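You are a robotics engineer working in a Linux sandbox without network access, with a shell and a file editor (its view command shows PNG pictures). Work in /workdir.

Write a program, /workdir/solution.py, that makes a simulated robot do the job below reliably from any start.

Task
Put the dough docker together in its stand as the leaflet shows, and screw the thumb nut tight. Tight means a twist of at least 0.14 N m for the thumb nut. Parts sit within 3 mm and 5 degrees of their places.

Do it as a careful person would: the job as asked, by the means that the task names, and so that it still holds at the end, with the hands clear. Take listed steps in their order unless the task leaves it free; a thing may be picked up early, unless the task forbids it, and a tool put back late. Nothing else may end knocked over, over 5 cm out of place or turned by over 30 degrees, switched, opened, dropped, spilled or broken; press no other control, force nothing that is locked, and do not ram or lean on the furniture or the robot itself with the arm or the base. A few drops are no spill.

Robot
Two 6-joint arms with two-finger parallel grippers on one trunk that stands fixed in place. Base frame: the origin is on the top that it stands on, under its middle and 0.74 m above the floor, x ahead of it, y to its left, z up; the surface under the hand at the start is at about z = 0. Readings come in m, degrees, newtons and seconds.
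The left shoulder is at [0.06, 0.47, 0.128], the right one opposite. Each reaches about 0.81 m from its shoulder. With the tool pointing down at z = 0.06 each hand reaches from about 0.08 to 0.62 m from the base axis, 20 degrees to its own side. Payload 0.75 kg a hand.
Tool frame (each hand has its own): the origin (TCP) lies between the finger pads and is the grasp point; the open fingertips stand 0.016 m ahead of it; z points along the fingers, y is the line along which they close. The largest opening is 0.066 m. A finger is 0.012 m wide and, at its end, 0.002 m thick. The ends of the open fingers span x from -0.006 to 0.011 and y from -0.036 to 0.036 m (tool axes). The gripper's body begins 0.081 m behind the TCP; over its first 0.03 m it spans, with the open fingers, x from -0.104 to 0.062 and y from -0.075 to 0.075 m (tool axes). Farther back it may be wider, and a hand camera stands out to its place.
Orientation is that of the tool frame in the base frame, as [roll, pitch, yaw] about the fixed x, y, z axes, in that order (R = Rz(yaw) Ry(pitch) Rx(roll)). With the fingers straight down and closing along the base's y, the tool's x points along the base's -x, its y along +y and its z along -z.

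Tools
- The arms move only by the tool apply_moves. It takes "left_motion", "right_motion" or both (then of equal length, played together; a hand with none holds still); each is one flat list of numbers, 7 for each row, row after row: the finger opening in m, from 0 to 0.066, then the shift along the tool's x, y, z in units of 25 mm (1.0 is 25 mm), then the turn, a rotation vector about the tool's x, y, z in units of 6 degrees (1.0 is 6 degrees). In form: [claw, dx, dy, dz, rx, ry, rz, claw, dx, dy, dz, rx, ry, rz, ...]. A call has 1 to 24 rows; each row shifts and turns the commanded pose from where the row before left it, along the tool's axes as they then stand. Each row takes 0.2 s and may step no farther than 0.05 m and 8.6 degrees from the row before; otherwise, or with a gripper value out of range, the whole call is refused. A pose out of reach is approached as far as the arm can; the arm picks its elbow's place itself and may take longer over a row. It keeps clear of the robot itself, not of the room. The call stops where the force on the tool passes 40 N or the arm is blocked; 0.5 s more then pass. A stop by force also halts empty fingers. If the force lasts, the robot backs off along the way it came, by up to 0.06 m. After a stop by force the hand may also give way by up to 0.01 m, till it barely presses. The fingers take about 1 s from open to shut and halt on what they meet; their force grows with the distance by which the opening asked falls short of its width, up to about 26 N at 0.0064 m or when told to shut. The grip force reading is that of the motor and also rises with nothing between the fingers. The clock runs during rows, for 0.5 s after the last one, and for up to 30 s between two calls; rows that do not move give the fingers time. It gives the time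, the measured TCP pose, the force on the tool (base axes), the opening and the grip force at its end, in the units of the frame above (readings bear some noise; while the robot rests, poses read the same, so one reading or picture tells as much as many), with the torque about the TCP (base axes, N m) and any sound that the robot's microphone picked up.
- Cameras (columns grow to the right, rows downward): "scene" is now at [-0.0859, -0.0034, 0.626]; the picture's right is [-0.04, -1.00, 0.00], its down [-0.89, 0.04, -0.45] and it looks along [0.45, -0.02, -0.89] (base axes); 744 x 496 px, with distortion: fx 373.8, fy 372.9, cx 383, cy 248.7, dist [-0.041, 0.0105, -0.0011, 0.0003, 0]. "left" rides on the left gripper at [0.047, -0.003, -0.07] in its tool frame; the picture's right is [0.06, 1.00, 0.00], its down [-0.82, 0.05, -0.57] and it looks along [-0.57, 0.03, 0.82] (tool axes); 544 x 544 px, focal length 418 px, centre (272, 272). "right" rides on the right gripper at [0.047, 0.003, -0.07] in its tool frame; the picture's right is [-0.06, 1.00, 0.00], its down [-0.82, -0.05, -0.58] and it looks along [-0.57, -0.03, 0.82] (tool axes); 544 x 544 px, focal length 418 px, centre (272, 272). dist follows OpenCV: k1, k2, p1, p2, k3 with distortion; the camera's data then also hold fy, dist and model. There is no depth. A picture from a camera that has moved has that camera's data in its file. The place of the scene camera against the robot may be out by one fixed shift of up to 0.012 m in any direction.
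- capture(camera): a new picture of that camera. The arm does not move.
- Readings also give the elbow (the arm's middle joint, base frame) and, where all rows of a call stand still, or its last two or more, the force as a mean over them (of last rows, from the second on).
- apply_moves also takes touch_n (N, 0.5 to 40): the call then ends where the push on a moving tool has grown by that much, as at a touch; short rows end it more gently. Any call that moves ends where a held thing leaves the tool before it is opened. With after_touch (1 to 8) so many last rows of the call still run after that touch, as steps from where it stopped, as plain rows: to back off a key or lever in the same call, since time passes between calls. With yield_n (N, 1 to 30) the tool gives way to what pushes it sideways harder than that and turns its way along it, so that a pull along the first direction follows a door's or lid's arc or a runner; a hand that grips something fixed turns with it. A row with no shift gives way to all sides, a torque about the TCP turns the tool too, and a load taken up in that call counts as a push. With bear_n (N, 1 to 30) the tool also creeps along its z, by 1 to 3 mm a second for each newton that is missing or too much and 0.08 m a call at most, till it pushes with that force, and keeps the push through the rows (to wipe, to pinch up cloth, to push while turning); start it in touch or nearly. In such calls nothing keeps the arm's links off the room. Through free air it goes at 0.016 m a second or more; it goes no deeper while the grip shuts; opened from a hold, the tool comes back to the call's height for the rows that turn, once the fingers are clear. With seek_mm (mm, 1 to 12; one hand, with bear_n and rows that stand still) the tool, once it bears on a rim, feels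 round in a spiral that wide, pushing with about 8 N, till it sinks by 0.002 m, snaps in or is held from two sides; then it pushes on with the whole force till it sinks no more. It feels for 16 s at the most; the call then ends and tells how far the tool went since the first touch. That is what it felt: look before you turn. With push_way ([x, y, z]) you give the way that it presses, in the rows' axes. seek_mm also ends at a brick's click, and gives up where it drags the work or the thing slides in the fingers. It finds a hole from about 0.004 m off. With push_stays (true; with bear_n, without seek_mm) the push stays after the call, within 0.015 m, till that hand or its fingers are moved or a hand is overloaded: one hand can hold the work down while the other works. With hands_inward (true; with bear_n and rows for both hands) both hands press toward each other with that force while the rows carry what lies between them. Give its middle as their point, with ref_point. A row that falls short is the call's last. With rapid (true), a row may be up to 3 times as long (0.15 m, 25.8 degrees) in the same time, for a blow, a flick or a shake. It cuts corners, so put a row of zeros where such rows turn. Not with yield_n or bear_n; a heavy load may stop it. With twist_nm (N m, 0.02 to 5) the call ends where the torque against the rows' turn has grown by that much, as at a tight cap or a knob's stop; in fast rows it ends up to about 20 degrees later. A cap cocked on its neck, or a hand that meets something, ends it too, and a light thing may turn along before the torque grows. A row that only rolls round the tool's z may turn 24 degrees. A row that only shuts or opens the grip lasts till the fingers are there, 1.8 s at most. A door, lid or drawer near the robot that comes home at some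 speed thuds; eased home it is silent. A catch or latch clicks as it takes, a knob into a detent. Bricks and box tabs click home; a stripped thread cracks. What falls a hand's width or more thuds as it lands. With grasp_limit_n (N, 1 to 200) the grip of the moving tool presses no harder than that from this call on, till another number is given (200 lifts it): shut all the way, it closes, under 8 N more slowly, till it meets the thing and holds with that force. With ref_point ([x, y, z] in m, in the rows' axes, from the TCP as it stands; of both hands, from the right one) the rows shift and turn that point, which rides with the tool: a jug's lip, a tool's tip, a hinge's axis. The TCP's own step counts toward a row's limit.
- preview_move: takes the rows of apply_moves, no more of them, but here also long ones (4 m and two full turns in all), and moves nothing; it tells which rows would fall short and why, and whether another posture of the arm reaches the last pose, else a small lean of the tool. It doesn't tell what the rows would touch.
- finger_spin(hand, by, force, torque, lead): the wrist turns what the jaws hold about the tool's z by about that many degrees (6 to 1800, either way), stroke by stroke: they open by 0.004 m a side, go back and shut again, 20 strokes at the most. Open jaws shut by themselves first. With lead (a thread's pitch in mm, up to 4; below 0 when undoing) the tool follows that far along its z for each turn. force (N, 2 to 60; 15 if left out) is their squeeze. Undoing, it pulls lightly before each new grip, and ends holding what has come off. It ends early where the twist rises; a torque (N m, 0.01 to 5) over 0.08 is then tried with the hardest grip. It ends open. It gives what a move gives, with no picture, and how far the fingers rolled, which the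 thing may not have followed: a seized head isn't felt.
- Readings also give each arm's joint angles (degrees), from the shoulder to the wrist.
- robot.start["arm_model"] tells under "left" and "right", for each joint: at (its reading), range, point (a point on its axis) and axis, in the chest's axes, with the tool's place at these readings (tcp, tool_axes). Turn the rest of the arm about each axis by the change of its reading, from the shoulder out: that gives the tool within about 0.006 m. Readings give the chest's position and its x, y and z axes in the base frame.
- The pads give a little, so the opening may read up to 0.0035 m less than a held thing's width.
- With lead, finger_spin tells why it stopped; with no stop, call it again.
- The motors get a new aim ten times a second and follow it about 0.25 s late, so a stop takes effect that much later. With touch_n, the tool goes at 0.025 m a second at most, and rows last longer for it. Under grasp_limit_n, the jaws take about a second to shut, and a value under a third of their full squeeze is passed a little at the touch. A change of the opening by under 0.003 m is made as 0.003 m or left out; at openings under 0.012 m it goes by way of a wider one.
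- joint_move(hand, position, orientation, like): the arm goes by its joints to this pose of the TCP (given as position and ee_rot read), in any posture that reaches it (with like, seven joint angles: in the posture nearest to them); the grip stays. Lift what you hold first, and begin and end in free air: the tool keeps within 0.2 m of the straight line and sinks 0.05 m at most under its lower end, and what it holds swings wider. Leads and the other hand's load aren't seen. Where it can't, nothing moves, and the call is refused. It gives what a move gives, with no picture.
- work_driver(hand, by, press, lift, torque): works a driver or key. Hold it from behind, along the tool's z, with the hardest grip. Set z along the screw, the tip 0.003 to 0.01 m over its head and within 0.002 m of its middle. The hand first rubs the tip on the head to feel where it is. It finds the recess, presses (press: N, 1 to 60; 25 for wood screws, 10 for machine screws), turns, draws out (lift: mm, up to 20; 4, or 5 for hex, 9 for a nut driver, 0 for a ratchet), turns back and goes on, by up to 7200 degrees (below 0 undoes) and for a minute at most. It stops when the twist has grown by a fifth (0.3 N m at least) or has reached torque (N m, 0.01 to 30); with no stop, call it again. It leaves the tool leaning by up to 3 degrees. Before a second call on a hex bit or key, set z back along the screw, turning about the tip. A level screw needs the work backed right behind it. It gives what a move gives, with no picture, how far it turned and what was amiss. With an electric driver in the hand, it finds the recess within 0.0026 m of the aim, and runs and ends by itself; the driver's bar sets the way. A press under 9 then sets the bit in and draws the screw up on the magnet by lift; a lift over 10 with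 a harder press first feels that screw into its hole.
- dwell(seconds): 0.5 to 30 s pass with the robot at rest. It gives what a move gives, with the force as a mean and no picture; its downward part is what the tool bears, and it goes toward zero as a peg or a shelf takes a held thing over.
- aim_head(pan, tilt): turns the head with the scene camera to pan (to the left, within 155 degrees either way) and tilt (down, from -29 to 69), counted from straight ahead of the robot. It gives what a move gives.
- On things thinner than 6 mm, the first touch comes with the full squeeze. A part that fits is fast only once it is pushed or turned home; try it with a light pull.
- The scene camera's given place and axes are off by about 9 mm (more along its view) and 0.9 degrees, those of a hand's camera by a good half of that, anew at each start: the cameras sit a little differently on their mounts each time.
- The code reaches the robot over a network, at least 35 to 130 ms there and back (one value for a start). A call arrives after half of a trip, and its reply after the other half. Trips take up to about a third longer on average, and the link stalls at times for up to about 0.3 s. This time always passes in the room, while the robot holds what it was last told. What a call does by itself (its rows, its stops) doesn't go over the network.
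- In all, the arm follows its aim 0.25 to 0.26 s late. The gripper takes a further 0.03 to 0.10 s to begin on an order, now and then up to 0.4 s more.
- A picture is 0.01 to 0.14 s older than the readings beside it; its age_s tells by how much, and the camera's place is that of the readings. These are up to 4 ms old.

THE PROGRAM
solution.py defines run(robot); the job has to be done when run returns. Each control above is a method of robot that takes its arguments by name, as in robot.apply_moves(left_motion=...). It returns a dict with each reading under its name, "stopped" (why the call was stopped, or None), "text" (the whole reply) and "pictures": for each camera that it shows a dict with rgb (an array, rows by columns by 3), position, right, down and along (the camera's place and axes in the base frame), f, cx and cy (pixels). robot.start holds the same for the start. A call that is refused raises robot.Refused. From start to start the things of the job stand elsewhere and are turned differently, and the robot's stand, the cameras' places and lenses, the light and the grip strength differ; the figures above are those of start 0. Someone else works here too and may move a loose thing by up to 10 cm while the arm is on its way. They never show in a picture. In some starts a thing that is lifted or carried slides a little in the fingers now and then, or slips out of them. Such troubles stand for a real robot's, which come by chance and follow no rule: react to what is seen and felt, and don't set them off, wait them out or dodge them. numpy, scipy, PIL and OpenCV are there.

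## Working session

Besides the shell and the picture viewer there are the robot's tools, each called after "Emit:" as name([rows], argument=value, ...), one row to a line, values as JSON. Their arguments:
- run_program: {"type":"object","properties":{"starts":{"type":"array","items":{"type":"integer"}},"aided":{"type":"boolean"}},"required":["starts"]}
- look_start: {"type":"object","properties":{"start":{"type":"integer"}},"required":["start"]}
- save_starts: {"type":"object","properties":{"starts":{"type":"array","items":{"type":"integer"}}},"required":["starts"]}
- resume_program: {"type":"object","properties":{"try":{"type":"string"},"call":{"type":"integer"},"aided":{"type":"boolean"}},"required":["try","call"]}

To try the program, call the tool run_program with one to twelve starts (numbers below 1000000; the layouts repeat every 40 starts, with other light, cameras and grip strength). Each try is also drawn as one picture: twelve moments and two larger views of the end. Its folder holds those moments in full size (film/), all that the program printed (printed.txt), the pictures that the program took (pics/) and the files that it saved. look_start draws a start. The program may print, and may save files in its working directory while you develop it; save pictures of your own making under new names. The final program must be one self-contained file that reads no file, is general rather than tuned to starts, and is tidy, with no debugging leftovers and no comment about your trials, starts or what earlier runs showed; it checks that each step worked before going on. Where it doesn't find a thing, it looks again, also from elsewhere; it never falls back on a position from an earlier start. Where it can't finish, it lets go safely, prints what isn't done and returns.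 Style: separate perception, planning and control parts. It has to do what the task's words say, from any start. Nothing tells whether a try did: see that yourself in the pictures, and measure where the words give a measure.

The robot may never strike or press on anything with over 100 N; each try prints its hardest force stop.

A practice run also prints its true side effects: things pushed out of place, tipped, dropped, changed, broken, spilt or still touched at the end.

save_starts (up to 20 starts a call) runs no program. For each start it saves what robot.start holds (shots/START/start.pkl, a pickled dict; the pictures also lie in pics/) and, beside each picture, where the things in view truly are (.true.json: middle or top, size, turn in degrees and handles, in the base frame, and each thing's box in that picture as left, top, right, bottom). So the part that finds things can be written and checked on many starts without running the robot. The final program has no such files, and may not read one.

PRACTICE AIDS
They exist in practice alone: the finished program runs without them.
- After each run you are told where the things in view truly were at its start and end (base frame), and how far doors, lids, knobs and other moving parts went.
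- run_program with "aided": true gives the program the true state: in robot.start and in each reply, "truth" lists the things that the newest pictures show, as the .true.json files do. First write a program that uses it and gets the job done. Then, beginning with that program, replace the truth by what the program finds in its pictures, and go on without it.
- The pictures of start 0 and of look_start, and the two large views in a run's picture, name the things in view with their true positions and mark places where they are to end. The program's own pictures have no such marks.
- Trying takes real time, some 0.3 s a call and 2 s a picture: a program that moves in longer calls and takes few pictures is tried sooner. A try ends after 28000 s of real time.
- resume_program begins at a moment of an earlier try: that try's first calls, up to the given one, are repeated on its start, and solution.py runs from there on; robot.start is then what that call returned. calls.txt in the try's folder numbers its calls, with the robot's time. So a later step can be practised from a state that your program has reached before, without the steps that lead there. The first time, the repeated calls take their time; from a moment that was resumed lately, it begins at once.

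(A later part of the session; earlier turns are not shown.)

```bash
cd /workdir/dev; cat src/60_planning.py src/65_grasps.py
```

```text
# =============================================================================
# Planning: what is in the way, and routes round it
# =============================================================================

TRAVEL_MARGIN = 0.014
# Sections through a finger: z, the span in x, the span in y beyond half the opening, and a padding.
FINGER_SECTIONS = np.array([[17, -1, 9, 0, 2, 0], [9, -4, 11, 1, 5, 0.3], [0, -7, 13, 2, 9, 1], [-11, -11, 15, 3, 14, 2],
                            [-24, -16, 20, 4, 19, 3.5], [-38, -21, 26, 5, 25, 5], [-52, -24, 28, 5, 29, 6],
                            [-66, -24, 28, 2, 32, 6]]) * MM
GRIPPER_BOXES = np.array([[[-21, -75, -104], [21, 75, -81]], [[-30, -30, -140], [25, 30, -104]],
                          [[-106, -21, -142], [-30, 21, -104]], [[40, -14, -92], [62, 14, -68]]]) * MM


def box_points(low, high, spacing):
    """Points on the faces of a box."""
    axes = [np.linspace(a, b, int(math.ceil((b - a) / spacing)) + 1) for a, b in zip(low, high)]
    points = np.array(list(itertools.product(*axes)))
    return points[np.any((points == low) | (points == high), axis=1)]


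def spheres(points, radius):
    return np.c_[points, np.full(len(points), radius)]


GRIPPER_BODY = np.vstack([spheres(box_points(low, high, 0.019), 0.007) for low, high in GRIPPER_BOXES]
                         + [spheres(np.outer([-0.15, -0.18, -0.205], EZ), 0.052)])


def finger_spheres(gap):
    return np.array([(x, side * (gap / 2 + y), z, padding) for z, x0, x1, y0, y1, padding in FINGER_SECTIONS
                     for x in (x0, (x0 + x1) / 2, x1) for y in (y0, y1) for side in (-1, 1)])


def part_spheres(part):
    """Spheres along a part's outer rim."""
    radius = part.kind.height / 2
    rim = np.array([heading(a) for a in np.arange(12) * PIN_PITCH]) * (part.kind.radius - 0.8 * radius)
    return spheres(part.pose @ rim, radius)


def box(frame, low, high):
    """A solid, as its pose, its half sizes and the radius by which its upright edges are rounded off."""
    return frame @ Pose(np.add(low, high) / 2), np.subtract(high, low) / 2, 0.0


def cylinder(frame, radius, bottom, top):
    return frame @ Pose(EZ * (bottom + top) / 2), EZ * (top - bottom) / 2, radius


def part_solid(part, padding=0.0):
    half = part.kind.height / 2 + padding
    return cylinder(part.pose, part.kind.radius + padding, -half, half)


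def ground_solids(survey):
    slabs = [box(survey.frame(name), (-x / 2, -y / 2, -0.02), (x / 2, y / 2, z)) for name, (x, y, z) in SLABS.items()]
    return slabs + [box(Pose(), (-2, -2, -1), (2, 2, 0))]


def standing_solids(survey, stack_top):
    """The docker with what is on its axle, the leaflet, and the robot's mast and bases."""
    stand = survey.frame("stand")
    axle = stand @ Pose(AXLE_TIP * (1, 1, 0))
    sheet = survey.frame("leaflet") @ Pose(R=rot(EY * math.atan2(LEAFLET_RUN, LEAFLET_HEIGHT)))
    solids = [box(stand, low, high) for low, high in STAND_BOXES]
    solids += [cylinder(axle, AXLE_RADIUS, 0, AXLE_TIP[2]), cylinder(axle, WHEEL.radius, 0, stack_top),
               box(sheet, (0, -LEAFLET_WIDTH / 2, 0), (0.1, LEAFLET_WIDTH / 2, math.hypot(LEAFLET_RUN, LEAFLET_HEIGHT))),
               cylinder(Pose(), 0.046, 0, 0.08), cylinder(Pose(), 0.032, 0, 0.6)]
    for foot in (Pose(SHOULDER * (1, 1, 0)), Pose(SHOULDER * (1, -1, 0))):
        solids += [cylinder(foot, 0.1, 0, 0.012), cylinder(foot, 0.062, 0, 0.17)]
    return solids


class Obstacles:
    def __init__(self, solids):
        self.R = np.array([pose.R for pose, _, _ in solids])
        self.p = np.array([pose.p for pose, _, _ in solids])
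        self.half = np.array([half for _, half, _ in solids])
        self.rounding = np.array([rounding for _, _, rounding in solids])

    def distances(self, points):
        """The distance of each point from the nearest solid, below zero inside one."""
        x, y, z = np.moveaxis(np.abs((points - self.p[:, None]) @ self.R) - self.half[:, None], 2, 0)

        def joined(a, b):
            return np.hypot(np.maximum(a, 0), np.maximum(b, 0)) + np.minimum(np.maximum(a, b), 0)

        return joined(joined(x, y) - self.rounding[:, None], z).min(axis=0)

    def clearance(self, balls):
        return np.min(self.distances(balls[:, :3]) - balls[:, 3])


class Pilot:
    """Plans for one arm, with its fingers at one opening and perhaps a part between them."""

    def __init__(self, model, solids, gap, held=None):
        self.model, self.obstacles = model, Obstacles(solids)
        self.balls = np.vstack([finger_spheres(gap), GRIPPER_BODY] + ([part_spheres(held)] if held else []))

    def clearance(self, q):
        _, joints, tool = chain(self.model.hand, q + self.model.bend(q))
        forearm = spheres(np.linspace(joints[2], joints[3], 8), 0.045)
        return self.obstacles.clearance(np.vstack([np.c_[tool @ self.balls[:, :3], self.balls[:, 3]], forearm]))

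    def posture(self, pose, margin):
        """Motor angles for a pose that is in reach and has that much room, else None."""
        q = self.model.motors(pose)
        return q if q is not None and self.clearance(q) >= margin else None

    def line(self, start, end, margin):
        """Motor angles along a straight line between two poses, or None."""
        turn = rotvec(end.R @ start.R.T)
        steps = int(max(np.linalg.norm(end.p - start.p) / 0.008, np.linalg.norm(turn) / (4 * DEG))) + 1
        path = []
        for share in np.arange(1, steps + 1) / steps:
            path.append(self.posture(start.nudged(np.r_[turn, end.p - start.p] * share), margin))
            if path[-1] is None:
                return None
        return path

    def way_out(self, pose, least=0.03, margin=0.0):
        """A pose in free air that a straight line joins to a tight one, or None."""
        for length in (least, least + 0.025, least + 0.06):
            for direction in (unit(EZ - pose.axis), EZ, -pose.axis):
                free = pose.shifted(length * direction)
                if self.posture(free, TRAVEL_MARGIN) is not None and self.line(pose, free, margin):
                    return free
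        return None

    def is_free(self, a, b, margin):
        """Whether the straight way between two postures keeps its margin all along."""
        sweep = np.abs(b - a) @ (0.55, 0.55, 0.45, 0.23, 0.23, 0.12) + 1e-9
        share = 0.0
        while share < 1:
            room = self.clearance(a + share * (b - a)) - margin
            if room < 0:
                return False
            share += (room + 0.006) / sweep
        return True

    def route(self, start, goal):
        """Postures that lead from one posture to another through free air, or None."""
        margin = min(TRAVEL_MARGIN, self.clearance(start), self.clearance(goal)) - 0.002

        def raised(q):
            poses = (self.model.tool(q).shifted((-back, 0, up)) for up, back in ((0.05, 0), (0.1, 0), (0.17, 0), (0.1, 0.06)))
            postures = (self.posture(pose, TRAVEL_MARGIN) for pose in poses)
            return [[]] + [[p] for p in postures if p is not None and self.is_free(q, p, margin)]

        if self.is_free(start, goal, margin):
            return [goal]
        openings = itertools.product(raised(start), raised(goal))
        routes = [first + middle + last + [goal] for first, last in openings
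                  for middle in ([], [np.r_[CROSSING[:5], start[5]]], [np.r_[CROSSING[:5], goal[5]]])]
        for route in sorted(routes, key=lambda r: sum(travel_cost(a, b) for a, b in zip([start] + r, r))):
            if all(self.is_free(a, b, margin) for a, b in zip([start] + route, route)):
                return route
        return None


CROSSING = np.array([55, -12, 92, 0, 100, 0]) * DEG      # high above the arm's own board
PARKED = np.array([35, -12, 94, 0, 98, 0]) * DEG         # out of the scene camera's way


def travel_cost(a, b):
    return np.linalg.norm((b - a) * (1, 1, 1, 0.6, 0.6, 0.4))


def joint_room(q):
    """How far the nearest joint is from its limit."""
    return min(np.min(q - JOINT_LOW), np.min(JOINT_HIGH - q))


def facing(model, attitude, point, distance):
    """The tool pose from which its camera has a point at that distance, above the fingertips."""
    return Pose(point - attitude @ (model.mount @ (distance * unit((0, -0.25, 1)))), attitude)


def viewpoints(pilot, point, start, distance, earlier=()):
    """Postures with a clear sight of a point, from above and unlike some earlier lines of sight."""
    options = []
    for turn, lean, stretch in itertools.product(range(0, 360, 20), (-10, 5, 20, 32, 44), (1, 1.25, 1.6)):
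        pose = facing(pilot.model, tool_attitude(turn * DEG, lean * DEG), point, distance * stretch)
        q, sight = pilot.model.motors(pose), pose @ pilot.model.mount.p - point
        if q is not None:
            likeness = max((max(0.0, 38 * DEG - angle_between(sight, other)) for other in earlier), default=0.0)
            options.append((awkwardness(q, start) + angle_between(sight, EZ) + 4 * likeness + stretch, q, sight))
    for _, q, sight in sorted(options, key=lambda option: option[0]):
        line = point + np.linspace(0.035, np.linalg.norm(sight), 12)[:, None] * unit(sight)
        if pilot.clearance(q) > TRAVEL_MARGIN + 0.006 and pilot.obstacles.distances(line).min() > 0.012:
            yield q


def survey_postures(pilot, targets, start, count):
    """Widely differing postures from which the camera sees some of the targets."""
    poses = (facing(pilot.model, tool_attitude(turn * DEG, lean * DEG), target, distance)
             for target in targets for turn in range(0, 360, 40) for lean in (5, 25, 45) for distance in (0.2, 0.28))
    options = [q for q in (pilot.posture(pose, 0.04) for pose in poses) if q is not None and joint_room(q) > 2 * DEG]
    spread = np.array(options) * (1.5, 1.5, 1.5, 1, 1, 0.4)
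    chosen = [int(np.argmin(np.linalg.norm(spread - spread.mean(0), axis=1)))]
    while len(chosen) < count:
        chosen.append(int(np.argmax(np.linalg.norm(spread[:, None] - spread[chosen], axis=2).min(1))))
    return sorted((options[k] for k in chosen), key=lambda q: q[5] * (1 if start[5] < 0 else -1))


# =============================================================================
# Planning: taking parts up and putting them down
# =============================================================================

PINCH = np.array([0.0035, 0.0, 0.013])               # the point between the pads that meets a part's axis
# With these leans the camera looks nearly straight through the bore of the part in the hand.
THREADING_LEANS = np.array([30, 24, 36, 18, 41]) * DEG
ALL_LEANS = np.arange(-180, 180, 5) * DEG


class Visit:
    """A tight tool pose and the pose in free air from which a straight line leads to it."""

    def __init__(self, pilot, tool, free):
        self.pilot, self.tool, self.free = pilot, tool, free


def open_for(kind):
    return min(MAX_GAP, 2 * kind.radius + 0.016)


def awkwardness(q, start):
    """A cost for postures near a joint's limit or far from the present one."""
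    return 0.3 * travel_cost(start, q) + max(0.0, 1 - joint_room(q) / (4 * DEG))


def grasps(pilot, part, leans, start):
    """Ways to pinch a part across its diameter, the best first. A wheel is taken between its pins."""
    turns = (np.arange(12) + 0.5) * PIN_PITCH if part.kind is WHEEL else np.arange(36) * 10 * DEG
    options = []
    for turn, lean in itertools.product(turns, leans):
        attitude = part.pose.R @ tool_attitude(turn, lean)
        tool = Pose(part.pose.p - attitude @ PINCH, attitude)
        q = pilot.model.motors(tool) if attitude[2, 2] < -0.4 else None
        if q is not None:
            cost = abs(wrap(lean - THREADING_LEANS[0])) + 3 * abs(attitude[2, 1]) + awkwardness(q, start)
            options.append((cost, tool, q))
    up = part.pose.axis if part.tilt < 60 * DEG else EZ
    for _, tool, q in sorted(options, key=lambda option: option[0]):
        rise = max(0.0, 0.001 - pilot.clearance(q)) / up[2]
        tool = tool.shifted(rise * up)
        if rise < min(0.004, part.kind.height / 2 - 0.001) and pilot.posture(tool, 0.0007) is not None:
            free = pilot.way_out(tool)
            if free:
                yield Visit(pilot, tool, free)


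def resting_height(kind, tilt):
    return kind.radius * math.sin(tilt) + kind.height / 2 * abs(math.cos(tilt))


def clear_spots(survey, solids, kind):
    """Points on the boards with room for a part and the fingers, the roomiest first."""
    spots = []
    for name in ("blue", "yellow"):
        length, width = (size / 2 - kind.radius - 0.006 for size in SLABS[name][:2])
        grid = itertools.product(np.linspace(-length, length, 11), np.linspace(-width, width, 7), [BOARD_HEIGHT])
        spots += list(survey.frame(name) @ np.array(list(grid)))
    room = Obstacles(solids).distances(np.array(spots) + (0, 0, 0.01)) - kind.radius
    return [spots[k] for k in np.argsort(-room) if room[k] > 0.014]


def lay_downs(pilot, held, spot, tilt, start):
    """Ways to set the part in the hand on a spot, tipped by `tilt` about the line the fingers close along."""
    options = []
    level = Pose(R=rot(EZ * math.atan2(held.pose.R[1, 1], held.pose.R[1, 0])))
    for face in (Pose(),) if held.kind is NUT else (Pose(), TURNED_OVER):
        for turn, tip in itertools.product(np.arange(24) * 15 * DEG, {-tilt, tilt}):
            lying = Pose(spot + EZ * resting_height(held.kind, tilt), rot(EZ * turn) @ rot(EX * tip))
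            tool = lying @ (held.pose @ level @ face).inv
            q = pilot.model.motors(tool) if tool.axis[2] < -0.4 else None
            if q is not None:
                options.append((awkwardness(q, start), tool, q))
    for _, tool, q in sorted(options, key=lambda option: option[0]):
        rise = max(0.0005, 0.001 - pilot.clearance(q))
        tool = tool.shifted(rise * EZ)
        if rise < 0.005 and pilot.posture(tool, 0.0007) is not None:
            free = pilot.way_out(tool)
            if free:
                yield Visit(pilot, tool, free)
```

```bash
cd /workdir/dev; cat src/70_control.py exp/common.py exp/e2.py build.py
```

```text
# =============================================================================
# Control
# =============================================================================

TRAVEL_SPEED = 0.17


def within(across, height, degrees):
    """Tolerances for a pose: level, upright and in attitude."""
    return np.r_[across, across, height, [degrees * DEG] * 3]


class Setback(Exception):
    """A step that did not work out."""


def rows_between(start, poses, gap):
    """The rows of a move through some poses, in the robot's own units."""
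    rows = []
    for a, b in zip([start] + poses, poses):
        step = a.inv @ b
        rows.append([gap, *(step.p / 0.025), *(rotvec(step.R) / (6 * DEG))])
    return rows


def flattened(rows):
    return [float(value) for row in rows for value in row]


def subdivided(hand, start, postures, step, turn):
    """More postures along the same way, so that the tool makes no longer step than those given."""
    path = []
    for a, b in zip([start] + postures, postures):
        poses = [forward(hand, a + share * (b - a)) for share in np.linspace(0, 1, 7)]
        pace = max(max(np.linalg.norm(v.p - u.p) / step, np.linalg.norm(rotvec(u.R.T @ v.R)) / turn)
                   for u, v in zip(poses, poses[1:]))
        count = int(6 * pace) + 1
        path += [a + (k + 1) / count * (b - a) for k in range(count)]
    return path


class Slack:
    """How far each joint's command has to lead it, forwards and backwards, before it moves."""

    def __init__(self, hand):
        self.hand = hand
        self.direction = np.zeros(6)
        self.lead = np.array([[-0.1, -2.0, -0.55, -0.08, -0.05, -0.05], [0.1, 0.0, 0.0, 0.08, 0.1, 0.05]]) * DEG

    def load(self, q):
        """The lead against gravity grows with the arm's reach."""
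        scale = np.ones((2, 6))
        scale[0, 1] = gravity_torques(self.hand, q)[1] / 4.5
        return scale

    def command(self, q, change):
        backwards, forwards = self.lead * self.load(q)
        return q + np.where(change > 2e-4, forwards, np.where(change < -2e-4, backwards, (backwards + forwards) / 2))

    def learn(self, command, q, change):
        for way, moved in enumerate((change < -0.15 * DEG, change > 0.15 * DEG)):
            error = (command - q) / self.load(q)[way] - self.lead[way]
            self.lead[way] += np.where(moved, 0.5 * np.clip(error, -0.6 * DEG, 0.6 * DEG), 0)
            self.direction[moved] = 2 * way - 1


class Arm:
    """Moves one arm and takes its pictures. Poses are true ones, postures are motor angles."""

    def __init__(self, robot, hand, survey):
        self.robot, self.hand, self.survey = robot, hand, survey
        self.slack = Slack(hand)
        self.opening = MAX_GAP
        self.note(robot.start)
        self.aim = self.reading
        self.picture_shift = robot.start["pictures"][hand]["position"] - (self.reading @ CAMERA_MOUNT[hand]).p

    @property
    def model(self):
        return self.survey.arms[self.hand]

    @property
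    def pose(self):
        return self.model.tool(self.q)

    def note(self, reply):
        turn = Rotation.from_euler("xyz", reply[self.hand + "_ee_rot"], degrees=True).as_matrix()
        self.reading = Pose(reply[self.hand + "_position"], turn)
        self.q = inverse(self.hand, self.reading)
        self.gap = reply[self.hand + "_finger_gap"]
        self.reply = reply  # DEV

    def send(self, rows, **options):
        for first in range(0, len(rows), 24):
            reply = self.robot.apply_moves(**{self.hand + "_motion": flattened(rows[first:first + 24])}, **options)
            self.note(reply)
            if reply["stopped"] or "out of reach" in reply["text"]:
                self.aim = self.reading
                say('STOP', reply['stopped'], [l for l in reply['text'].splitlines() if 'reach' in l or 'joint' in l])  # DEV
                raise Setback(f"the {self.hand} arm was stopped: {reply['stopped'] or 'out of reach'}")

    def commands(self, postures, speed):
        """The postures that the arm passes row by row, and those that it has to be told for that."""
        path = subdivided(self.hand, self.q, postures, 0.2 * speed, 7.5 * DEG)
        led = [self.slack.command(b, b - a) for a, b in zip([self.q] + path, path)]
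        return path, subdivided(self.hand, inverse(self.hand, self.aim), led, 0.047, 8.3 * DEG)

    def allows(self, postures):
        """Whether the robot itself finds all these postures in reach and clear of its own body."""
        commands = self.commands(postures, TRAVEL_SPEED)[1]
        poses = [forward(self.hand, q) for q in commands[::-1][::len(commands) // 24 + 1][::-1]]
        rows = rows_between(self.aim, poses, self.opening)
        try:
            return "fall short" not in self.robot.preview_move(**{self.hand + "_motion": flattened(rows)})["text"]
        except self.robot.Refused:
            return False

    def follow(self, postures, speed=TRAVEL_SPEED):
        """Pass through some postures, leading each joint by its slack."""
        path, commands = self.commands(postures, speed)
        poses = [forward(self.hand, q) for q in commands]
        rows, before = rows_between(self.aim, poses, self.opening), self.q
        self.aim = poses[-1]
        self.send(rows)
        last_change = path[-1] - ([before] + path)[-2]
        self.slack.learn(commands[-1], self.q, np.where(last_change * (self.q - before) > 0, self.q - before, 0))
        LOG.append((self.hand, self.reply['time_s'], before, path[-1], commands[-1], self.q, speed, len(rows)))  # DEV

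    def synchronise(self):
        """Make the robot's commanded pose the one that is kept here."""
        angles = Rotation.from_matrix(self.aim.R).as_euler("xyz", degrees=True)
        self.note(self.robot.joint_move(hand=self.hand, position=flattened([self.aim.p]), orientation=flattened([angles])))

    def miss(self, goal, point, tolerance):
        """How far a point of the tool and its attitude are from a goal, in units of their tolerances."""
        return np.r_[goal @ point - self.pose @ point, rotvec(goal.R @ self.pose.R.T)] / tolerance

    def nudge(self, goal, point, tolerance, speed=0.03):
        """One short step to a goal, with the coarse shoulder and elbow only where they do more good than harm."""
        axes, joints, _ = chain(self.hand, self.q)
        effect = np.c_[np.cross(axes, self.pose @ point - joints), axes].T / tolerance[:, None]
        miss, options = self.miss(goal, point, tolerance), []
        for used in itertools.product((1,), (0, 1), (0, 1), (1,), (1,), (1,)):
            J = effect * used
            change = np.linalg.solve(J.T @ J + np.eye(6) * 100, J.T @ miss)
            if np.all((self.q + change < JOINT_HIGH + 0.3 * DEG) | (change < 0)) or not options:
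                scatter = np.where(change * self.slack.direction > 0, 0.08, 0.2) * DEG * used
                options.append((np.sum((J @ change - miss) ** 2) + np.sum((effect * scatter) ** 2), change))
        self.follow([self.q + min(options, key=lambda option: option[0])[1]], speed)

    def settle(self, goal, point, tolerance, tries=5):
        for _ in range(tries):
            if np.abs(self.miss(goal, point, tolerance)).max() < 1:
                break
            self.nudge(goal, point, tolerance)
            say('  settle', (self.miss(goal, point, tolerance) * tolerance / np.r_[[MM] * 3, [DEG] * 3]).round(1))  # DEV
        return np.abs(self.miss(goal, point, tolerance)).max() < 2

    def set_fingers(self, opening, **options):
        self.opening = opening
        self.send([[opening, 0, 0, 0, 0, 0, 0]], **options)

    def look(self):
        self.note(self.robot.dwell(seconds=0.5))
        picture = dict(self.robot.capture(camera=self.hand)["pictures"][self.hand])
        picture["position"] = picture["position"] - self.picture_shift
        view = self.survey.locate(View(self.hand, picture, self.gap))
        PICS.append((self.hand, picture, self.gap, self.reply['time_s'], self.reply.get('truth')))  # DEV
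        return view


LOG, PICS = [], []  # DEV
def say(*a): open('say.txt', 'a').write(' '.join(map(str, ('%.0f' % (LOG[-1][1] if LOG else 0), '#%d' % (len(PICS) - 1)) + a)) + '\n')  # DEV
import pickle, time, os, traceback
np.set_printoptions(precision=4,suppress=True,linewidth=170)
def dump(**extra):
    small=[(c,{k:(cv2.imencode('.png',v)[1] if k=='rgb' else v) for k,v in p.items()},g,t,tr) for c,p,g,t,tr in PICS]
    pickle.dump(dict(log=LOG,pics=small,**extra),open('log.pkl','wb'))
def travel(arm, pilot, goals):
    for n,q in zip(range(12),goals):
        route=pilot.route(arm.q,q)
        if route and arm.allows(route):
            arm.follow(route);return True
        say('no route' if not route else 'not allowed',arm.hand,(q/DEG).round())
    return False
def scene(robot,S):
    p=robot.capture(camera='scene')['pictures']['scene'];PICS.append(('scene',p,0,0,None))
    return S.locate(View('scene',p))
def setup(robot):
    v=View('scene',robot.start['pictures']['scene']);S=Survey(find_fixtures(v));S.fit([v],(6,3))
    A={h:Arm(robot,h,S) for h in HANDS};V=[]
    for h,b in zip(HANDS,('blue','yellow')):
        arm=A[h];P=Pilot(arm.model,ground_solids(S)+standing_solids(S,0.02)+[box(Pose(),(-1,-1,0),(1,1,0.03))],0.066)
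        if h=='left':
            for a in A.values(): travel(a,Pilot(a.model,ground_solids(S)+standing_solids(S,0.02),0.066),[PARKED]);a.synchronise()
        x,y,_=SLABS[b];targets=[S.frame(b)@np.array([i*x*0.35,j*y*0.35,0]) for i in (-1,1) for j in (-1,1)]+[S.frame('stand')@np.array([0,0.05,0])]
        for q in survey_postures(P,targets,arm.q,9):
            if travel(arm,P,[q]): V.append(arm.look())
        travel(arm,P,[PARKED])
    V.append(scene(robot,S));t=time.process_time()
    say('cal',S.calibrate(V),len(V),'cpu %.1f'%(time.process_time()-t),'t',arm.reply['time_s'])
    return S,A,V
def rough_parts(S,v):
    solid=Obstacles(standing_solids(S,0.02));out=[]
    for p in Plan(S.locate(v)).parts():
        l=S.frame('stand').inv@p.pose.p
        if (abs(l[0])>0.04 or abs(l[1])>0.105) and solid.distances(p.pose.p[None])[0]>0.005 and (S.frame('leaflet').inv@p.pose.p)[0]<0 and abs(p.pose.p[1])<0.42 and p.pose.p[0]>-0.09 and sum(o.kind is p.kind for o in out)<LEAFLET_ORDER.count(p.kind): out.append(p)
    return out
def mm(v): return (np.asarray(v)/MM).round(1)
def desc(p): return '%s p%s lean %.1f roll %.1f s%.2f'%(p.kind.name,mm(p.pose.p),math.atan2(p.pose.axis[0],-p.pose.axis[2])/DEG,math.asin(p.pose.axis[1])/DEG,p.support)
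def tr(arm,kind,near):
    T=[t for t in arm.reply.get('truth',[]) if t['name']==kind.name] if isinstance(arm.reply.get('truth'),list) else []
    if not T: return None
    t=min(T,key=lambda t:np.linalg.norm(np.array(t['centre'])-near));return t['centre'],t['tilt']
def run(robot):
    try:
        S,A,V=setup(robot);parts=rough_parts(S,V[-1]);top=SHOULDER_HEIGHT;tip=S.frame('stand')@AXLE_TIP
        for kind in LEAFLET_ORDER:
            h='left' if kind is WHEEL else 'right';arm=A[h]
            p=max((p for p in parts if p.kind is kind),key=lambda p:p.pose.p[0]);parts.remove(p)
            solids=ground_solids(S)+standing_solids(S,top)+[part_solid(o,0.004) for o in parts]
            P=Pilot(arm.model,solids,0.066);arm.opening=open_for(kind)
            travel(arm,P,viewpoints(P,p.pose.p,arm.q,0.15));v=arm.look()
            c=max(Plan(v).spots(kind),key=lambda o:o.support-5*np.linalg.norm(o.pose.p-p.pose.p))
            part=measure_part([v],kind,c.pose.p,S.floor);say('=====',kind.name,mm(part.pose.p),'tilt %.0f s%.2f'%(part.tilt/DEG,part.support))
            P=Pilot(arm.model,solids,open_for(kind))
            for g in grasps(P,part,THREADING_LEANS,arm.q):
                if travel(arm,Pilot(arm.model,solids+[part_solid(part)],open_for(kind)),[arm.model.motors(g.free)]): break
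            v2=arm.look();new=refine([Sighting(v,kind),Sighting(v2,kind)],part.pose,LYING_FLAT if part.tilt<FLAT else LOOSE,(10,6,4,2.5,2))
            say('again',mm(new.pose.p-part.pose.p),'s%.2f'%new.support)
            goal=g.tool.shifted(new.pose.p-part.pose.p)
            arm.follow(P.line(arm.pose,goal.shifted(0.004*unit(g.free.p-g.tool.p)),-0.003),0.06)
            say('  line',mm(goal@PINCH-arm.pose@PINCH))
            arm.settle(goal,PINCH,within(0.0012,0.0007,2))
            exp=Part(kind,arm.pose.inv@new.pose);arm.set_fingers(0.0);say('gap',mm(arm.gap),arm.reply[h+'_finger_force'],'expect',desc(exp))
            P=Pilot(arm.model,solids,arm.gap)
            arm.follow(P.line(arm.pose,arm.pose.shifted(0.045*EZ),-0.004) or P.line(arm.pose,g.free,-0.004),0.08)
            v=arm.look();HELD=np.r_[[4*DEG]*3,[0.002]*3]
            if kind is WHEEL: pass
            exp.pose.p[1]=0
            held=refine([Sighting(v,kind,v.mount)],exp.pose,HELD,(10,6,4,2.5,2));say('held',desc(held),'gap',mm(arm.gap),tr(arm,kind,arm.pose.p),'tilt %.1f'%(angle_between((arm.pose@held.pose).axis,EZ)/DEG))
            P=Pilot(arm.model,solids,arm.gap,held);opts=[]
            for turn in range(0,360,15):
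                over=Pose(tip+EZ*(kind.height/2+0.004),rot(EZ*turn*DEG))@held.pose.inv
                aside=over.shifted(0.016*EZ-unit(over.R[:,0]*(1,1,0))*(kind.radius*1.2+0.01))
                q=P.posture(aside,0.01);q2=arm.model.motors(over.shifted(-0.03*EZ))
                if q is not None and q2 is not None: opts.append((abs(q[5])*0.1+abs(q[3])+max(0,6-joint_room(q2)/DEG),turn,q,over))
            _,turn,q,over=min(opts,key=lambda o:o[0]);travel(arm,P,[q]);v=arm.look()
            held2=refine([Sighting(v,kind,v.mount)],held.pose,HELD/2);t,cl=find_tip(v,tip,0.006)
            say('at axle',(q/DEG).round(),desc(held2),'tip',mm(t-tip),'%.1f'%cl);held=held2
            goal=over.shifted(t+EZ*(kind.height/2+0.004)-over@held.pose.p);pt=held.pose.p
            arm.follow([arm.model.motors(goal.shifted(0.005*EZ))],0.06);say('  line',mm(goal@pt-arm.pose@pt))
            arm.settle(goal,pt,within(0.0004,0.0015,1.5));arm.look()
            for d in (0.007,0.011) if kind is NUT else (0.008,0.014,0.024,0.034):
                g2=goal.shifted(-d*EZ)
                if (g2@pt)[2]-kind.height/2<top-0.001 and d>0.012: g2=g2.shifted(EZ*(top+0.001+kind.height/2-(g2@pt)[2]))
                arm.nudge(g2,pt,within(0.0004,0.0015,1.5));say('  down',d,mm(g2@pt-arm.pose@pt),arm.reply[h+'_contact_force'])
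                if d in (0.011,0.014): v=arm.look();say('  in',desc(refine([Sighting(v,kind,v.mount)],held.pose,HELD)),tr(arm,kind,arm.pose.p))
            arm.set_fingers(open_for(kind));P=Pilot(arm.model,solids,open_for(kind))
            out=arm.pose.shifted(-0.02*arm.pose.axis+0.03*EZ+EZ*max(0,tip[2]-arm.pose.p[2]))
            arm.follow([arm.model.motors(out)],0.08);arm.look();top+=kind.height
            say('released',tr(arm,kind,tip*(1,1,0)+EZ*top),'expected z',top-kind.height/2,[l for l in arm.reply['text'].splitlines() if 'sound' in l or 'thud' in l])
            travel(arm,Pilot(arm.model,ground_solids(S)+standing_solids(S,min(top,0.14)),0.066),[PARKED])
    except Exception: traceback.print_exc()
    dump(cal=S._pack())
    pickle.dump({h:(a.aim.p,a.aim.R,a.slack.lead,a.picture_shift) for h,a in A.items()},open('arms.pkl','wb'))
import glob,sys
src=''.join(open(f).read() for f in sorted(glob.glob('/workdir/dev/src/*.py')))
if sys.argv[1]=='final':
    src=''.join(l for l in src.splitlines(True) if not l.rstrip().endswith('# DEV')).rstrip()+'\n'
else:
    src+='\n'+open('/workdir/dev/exp/common.py').read()+'\n'+open(f'/workdir/dev/exp/{sys.argv[1]}.py').read()
compile(src,'solution.py','exec')
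open('/workdir/solution.py','w').write(src);print(len(src.splitlines()),'lines')
```

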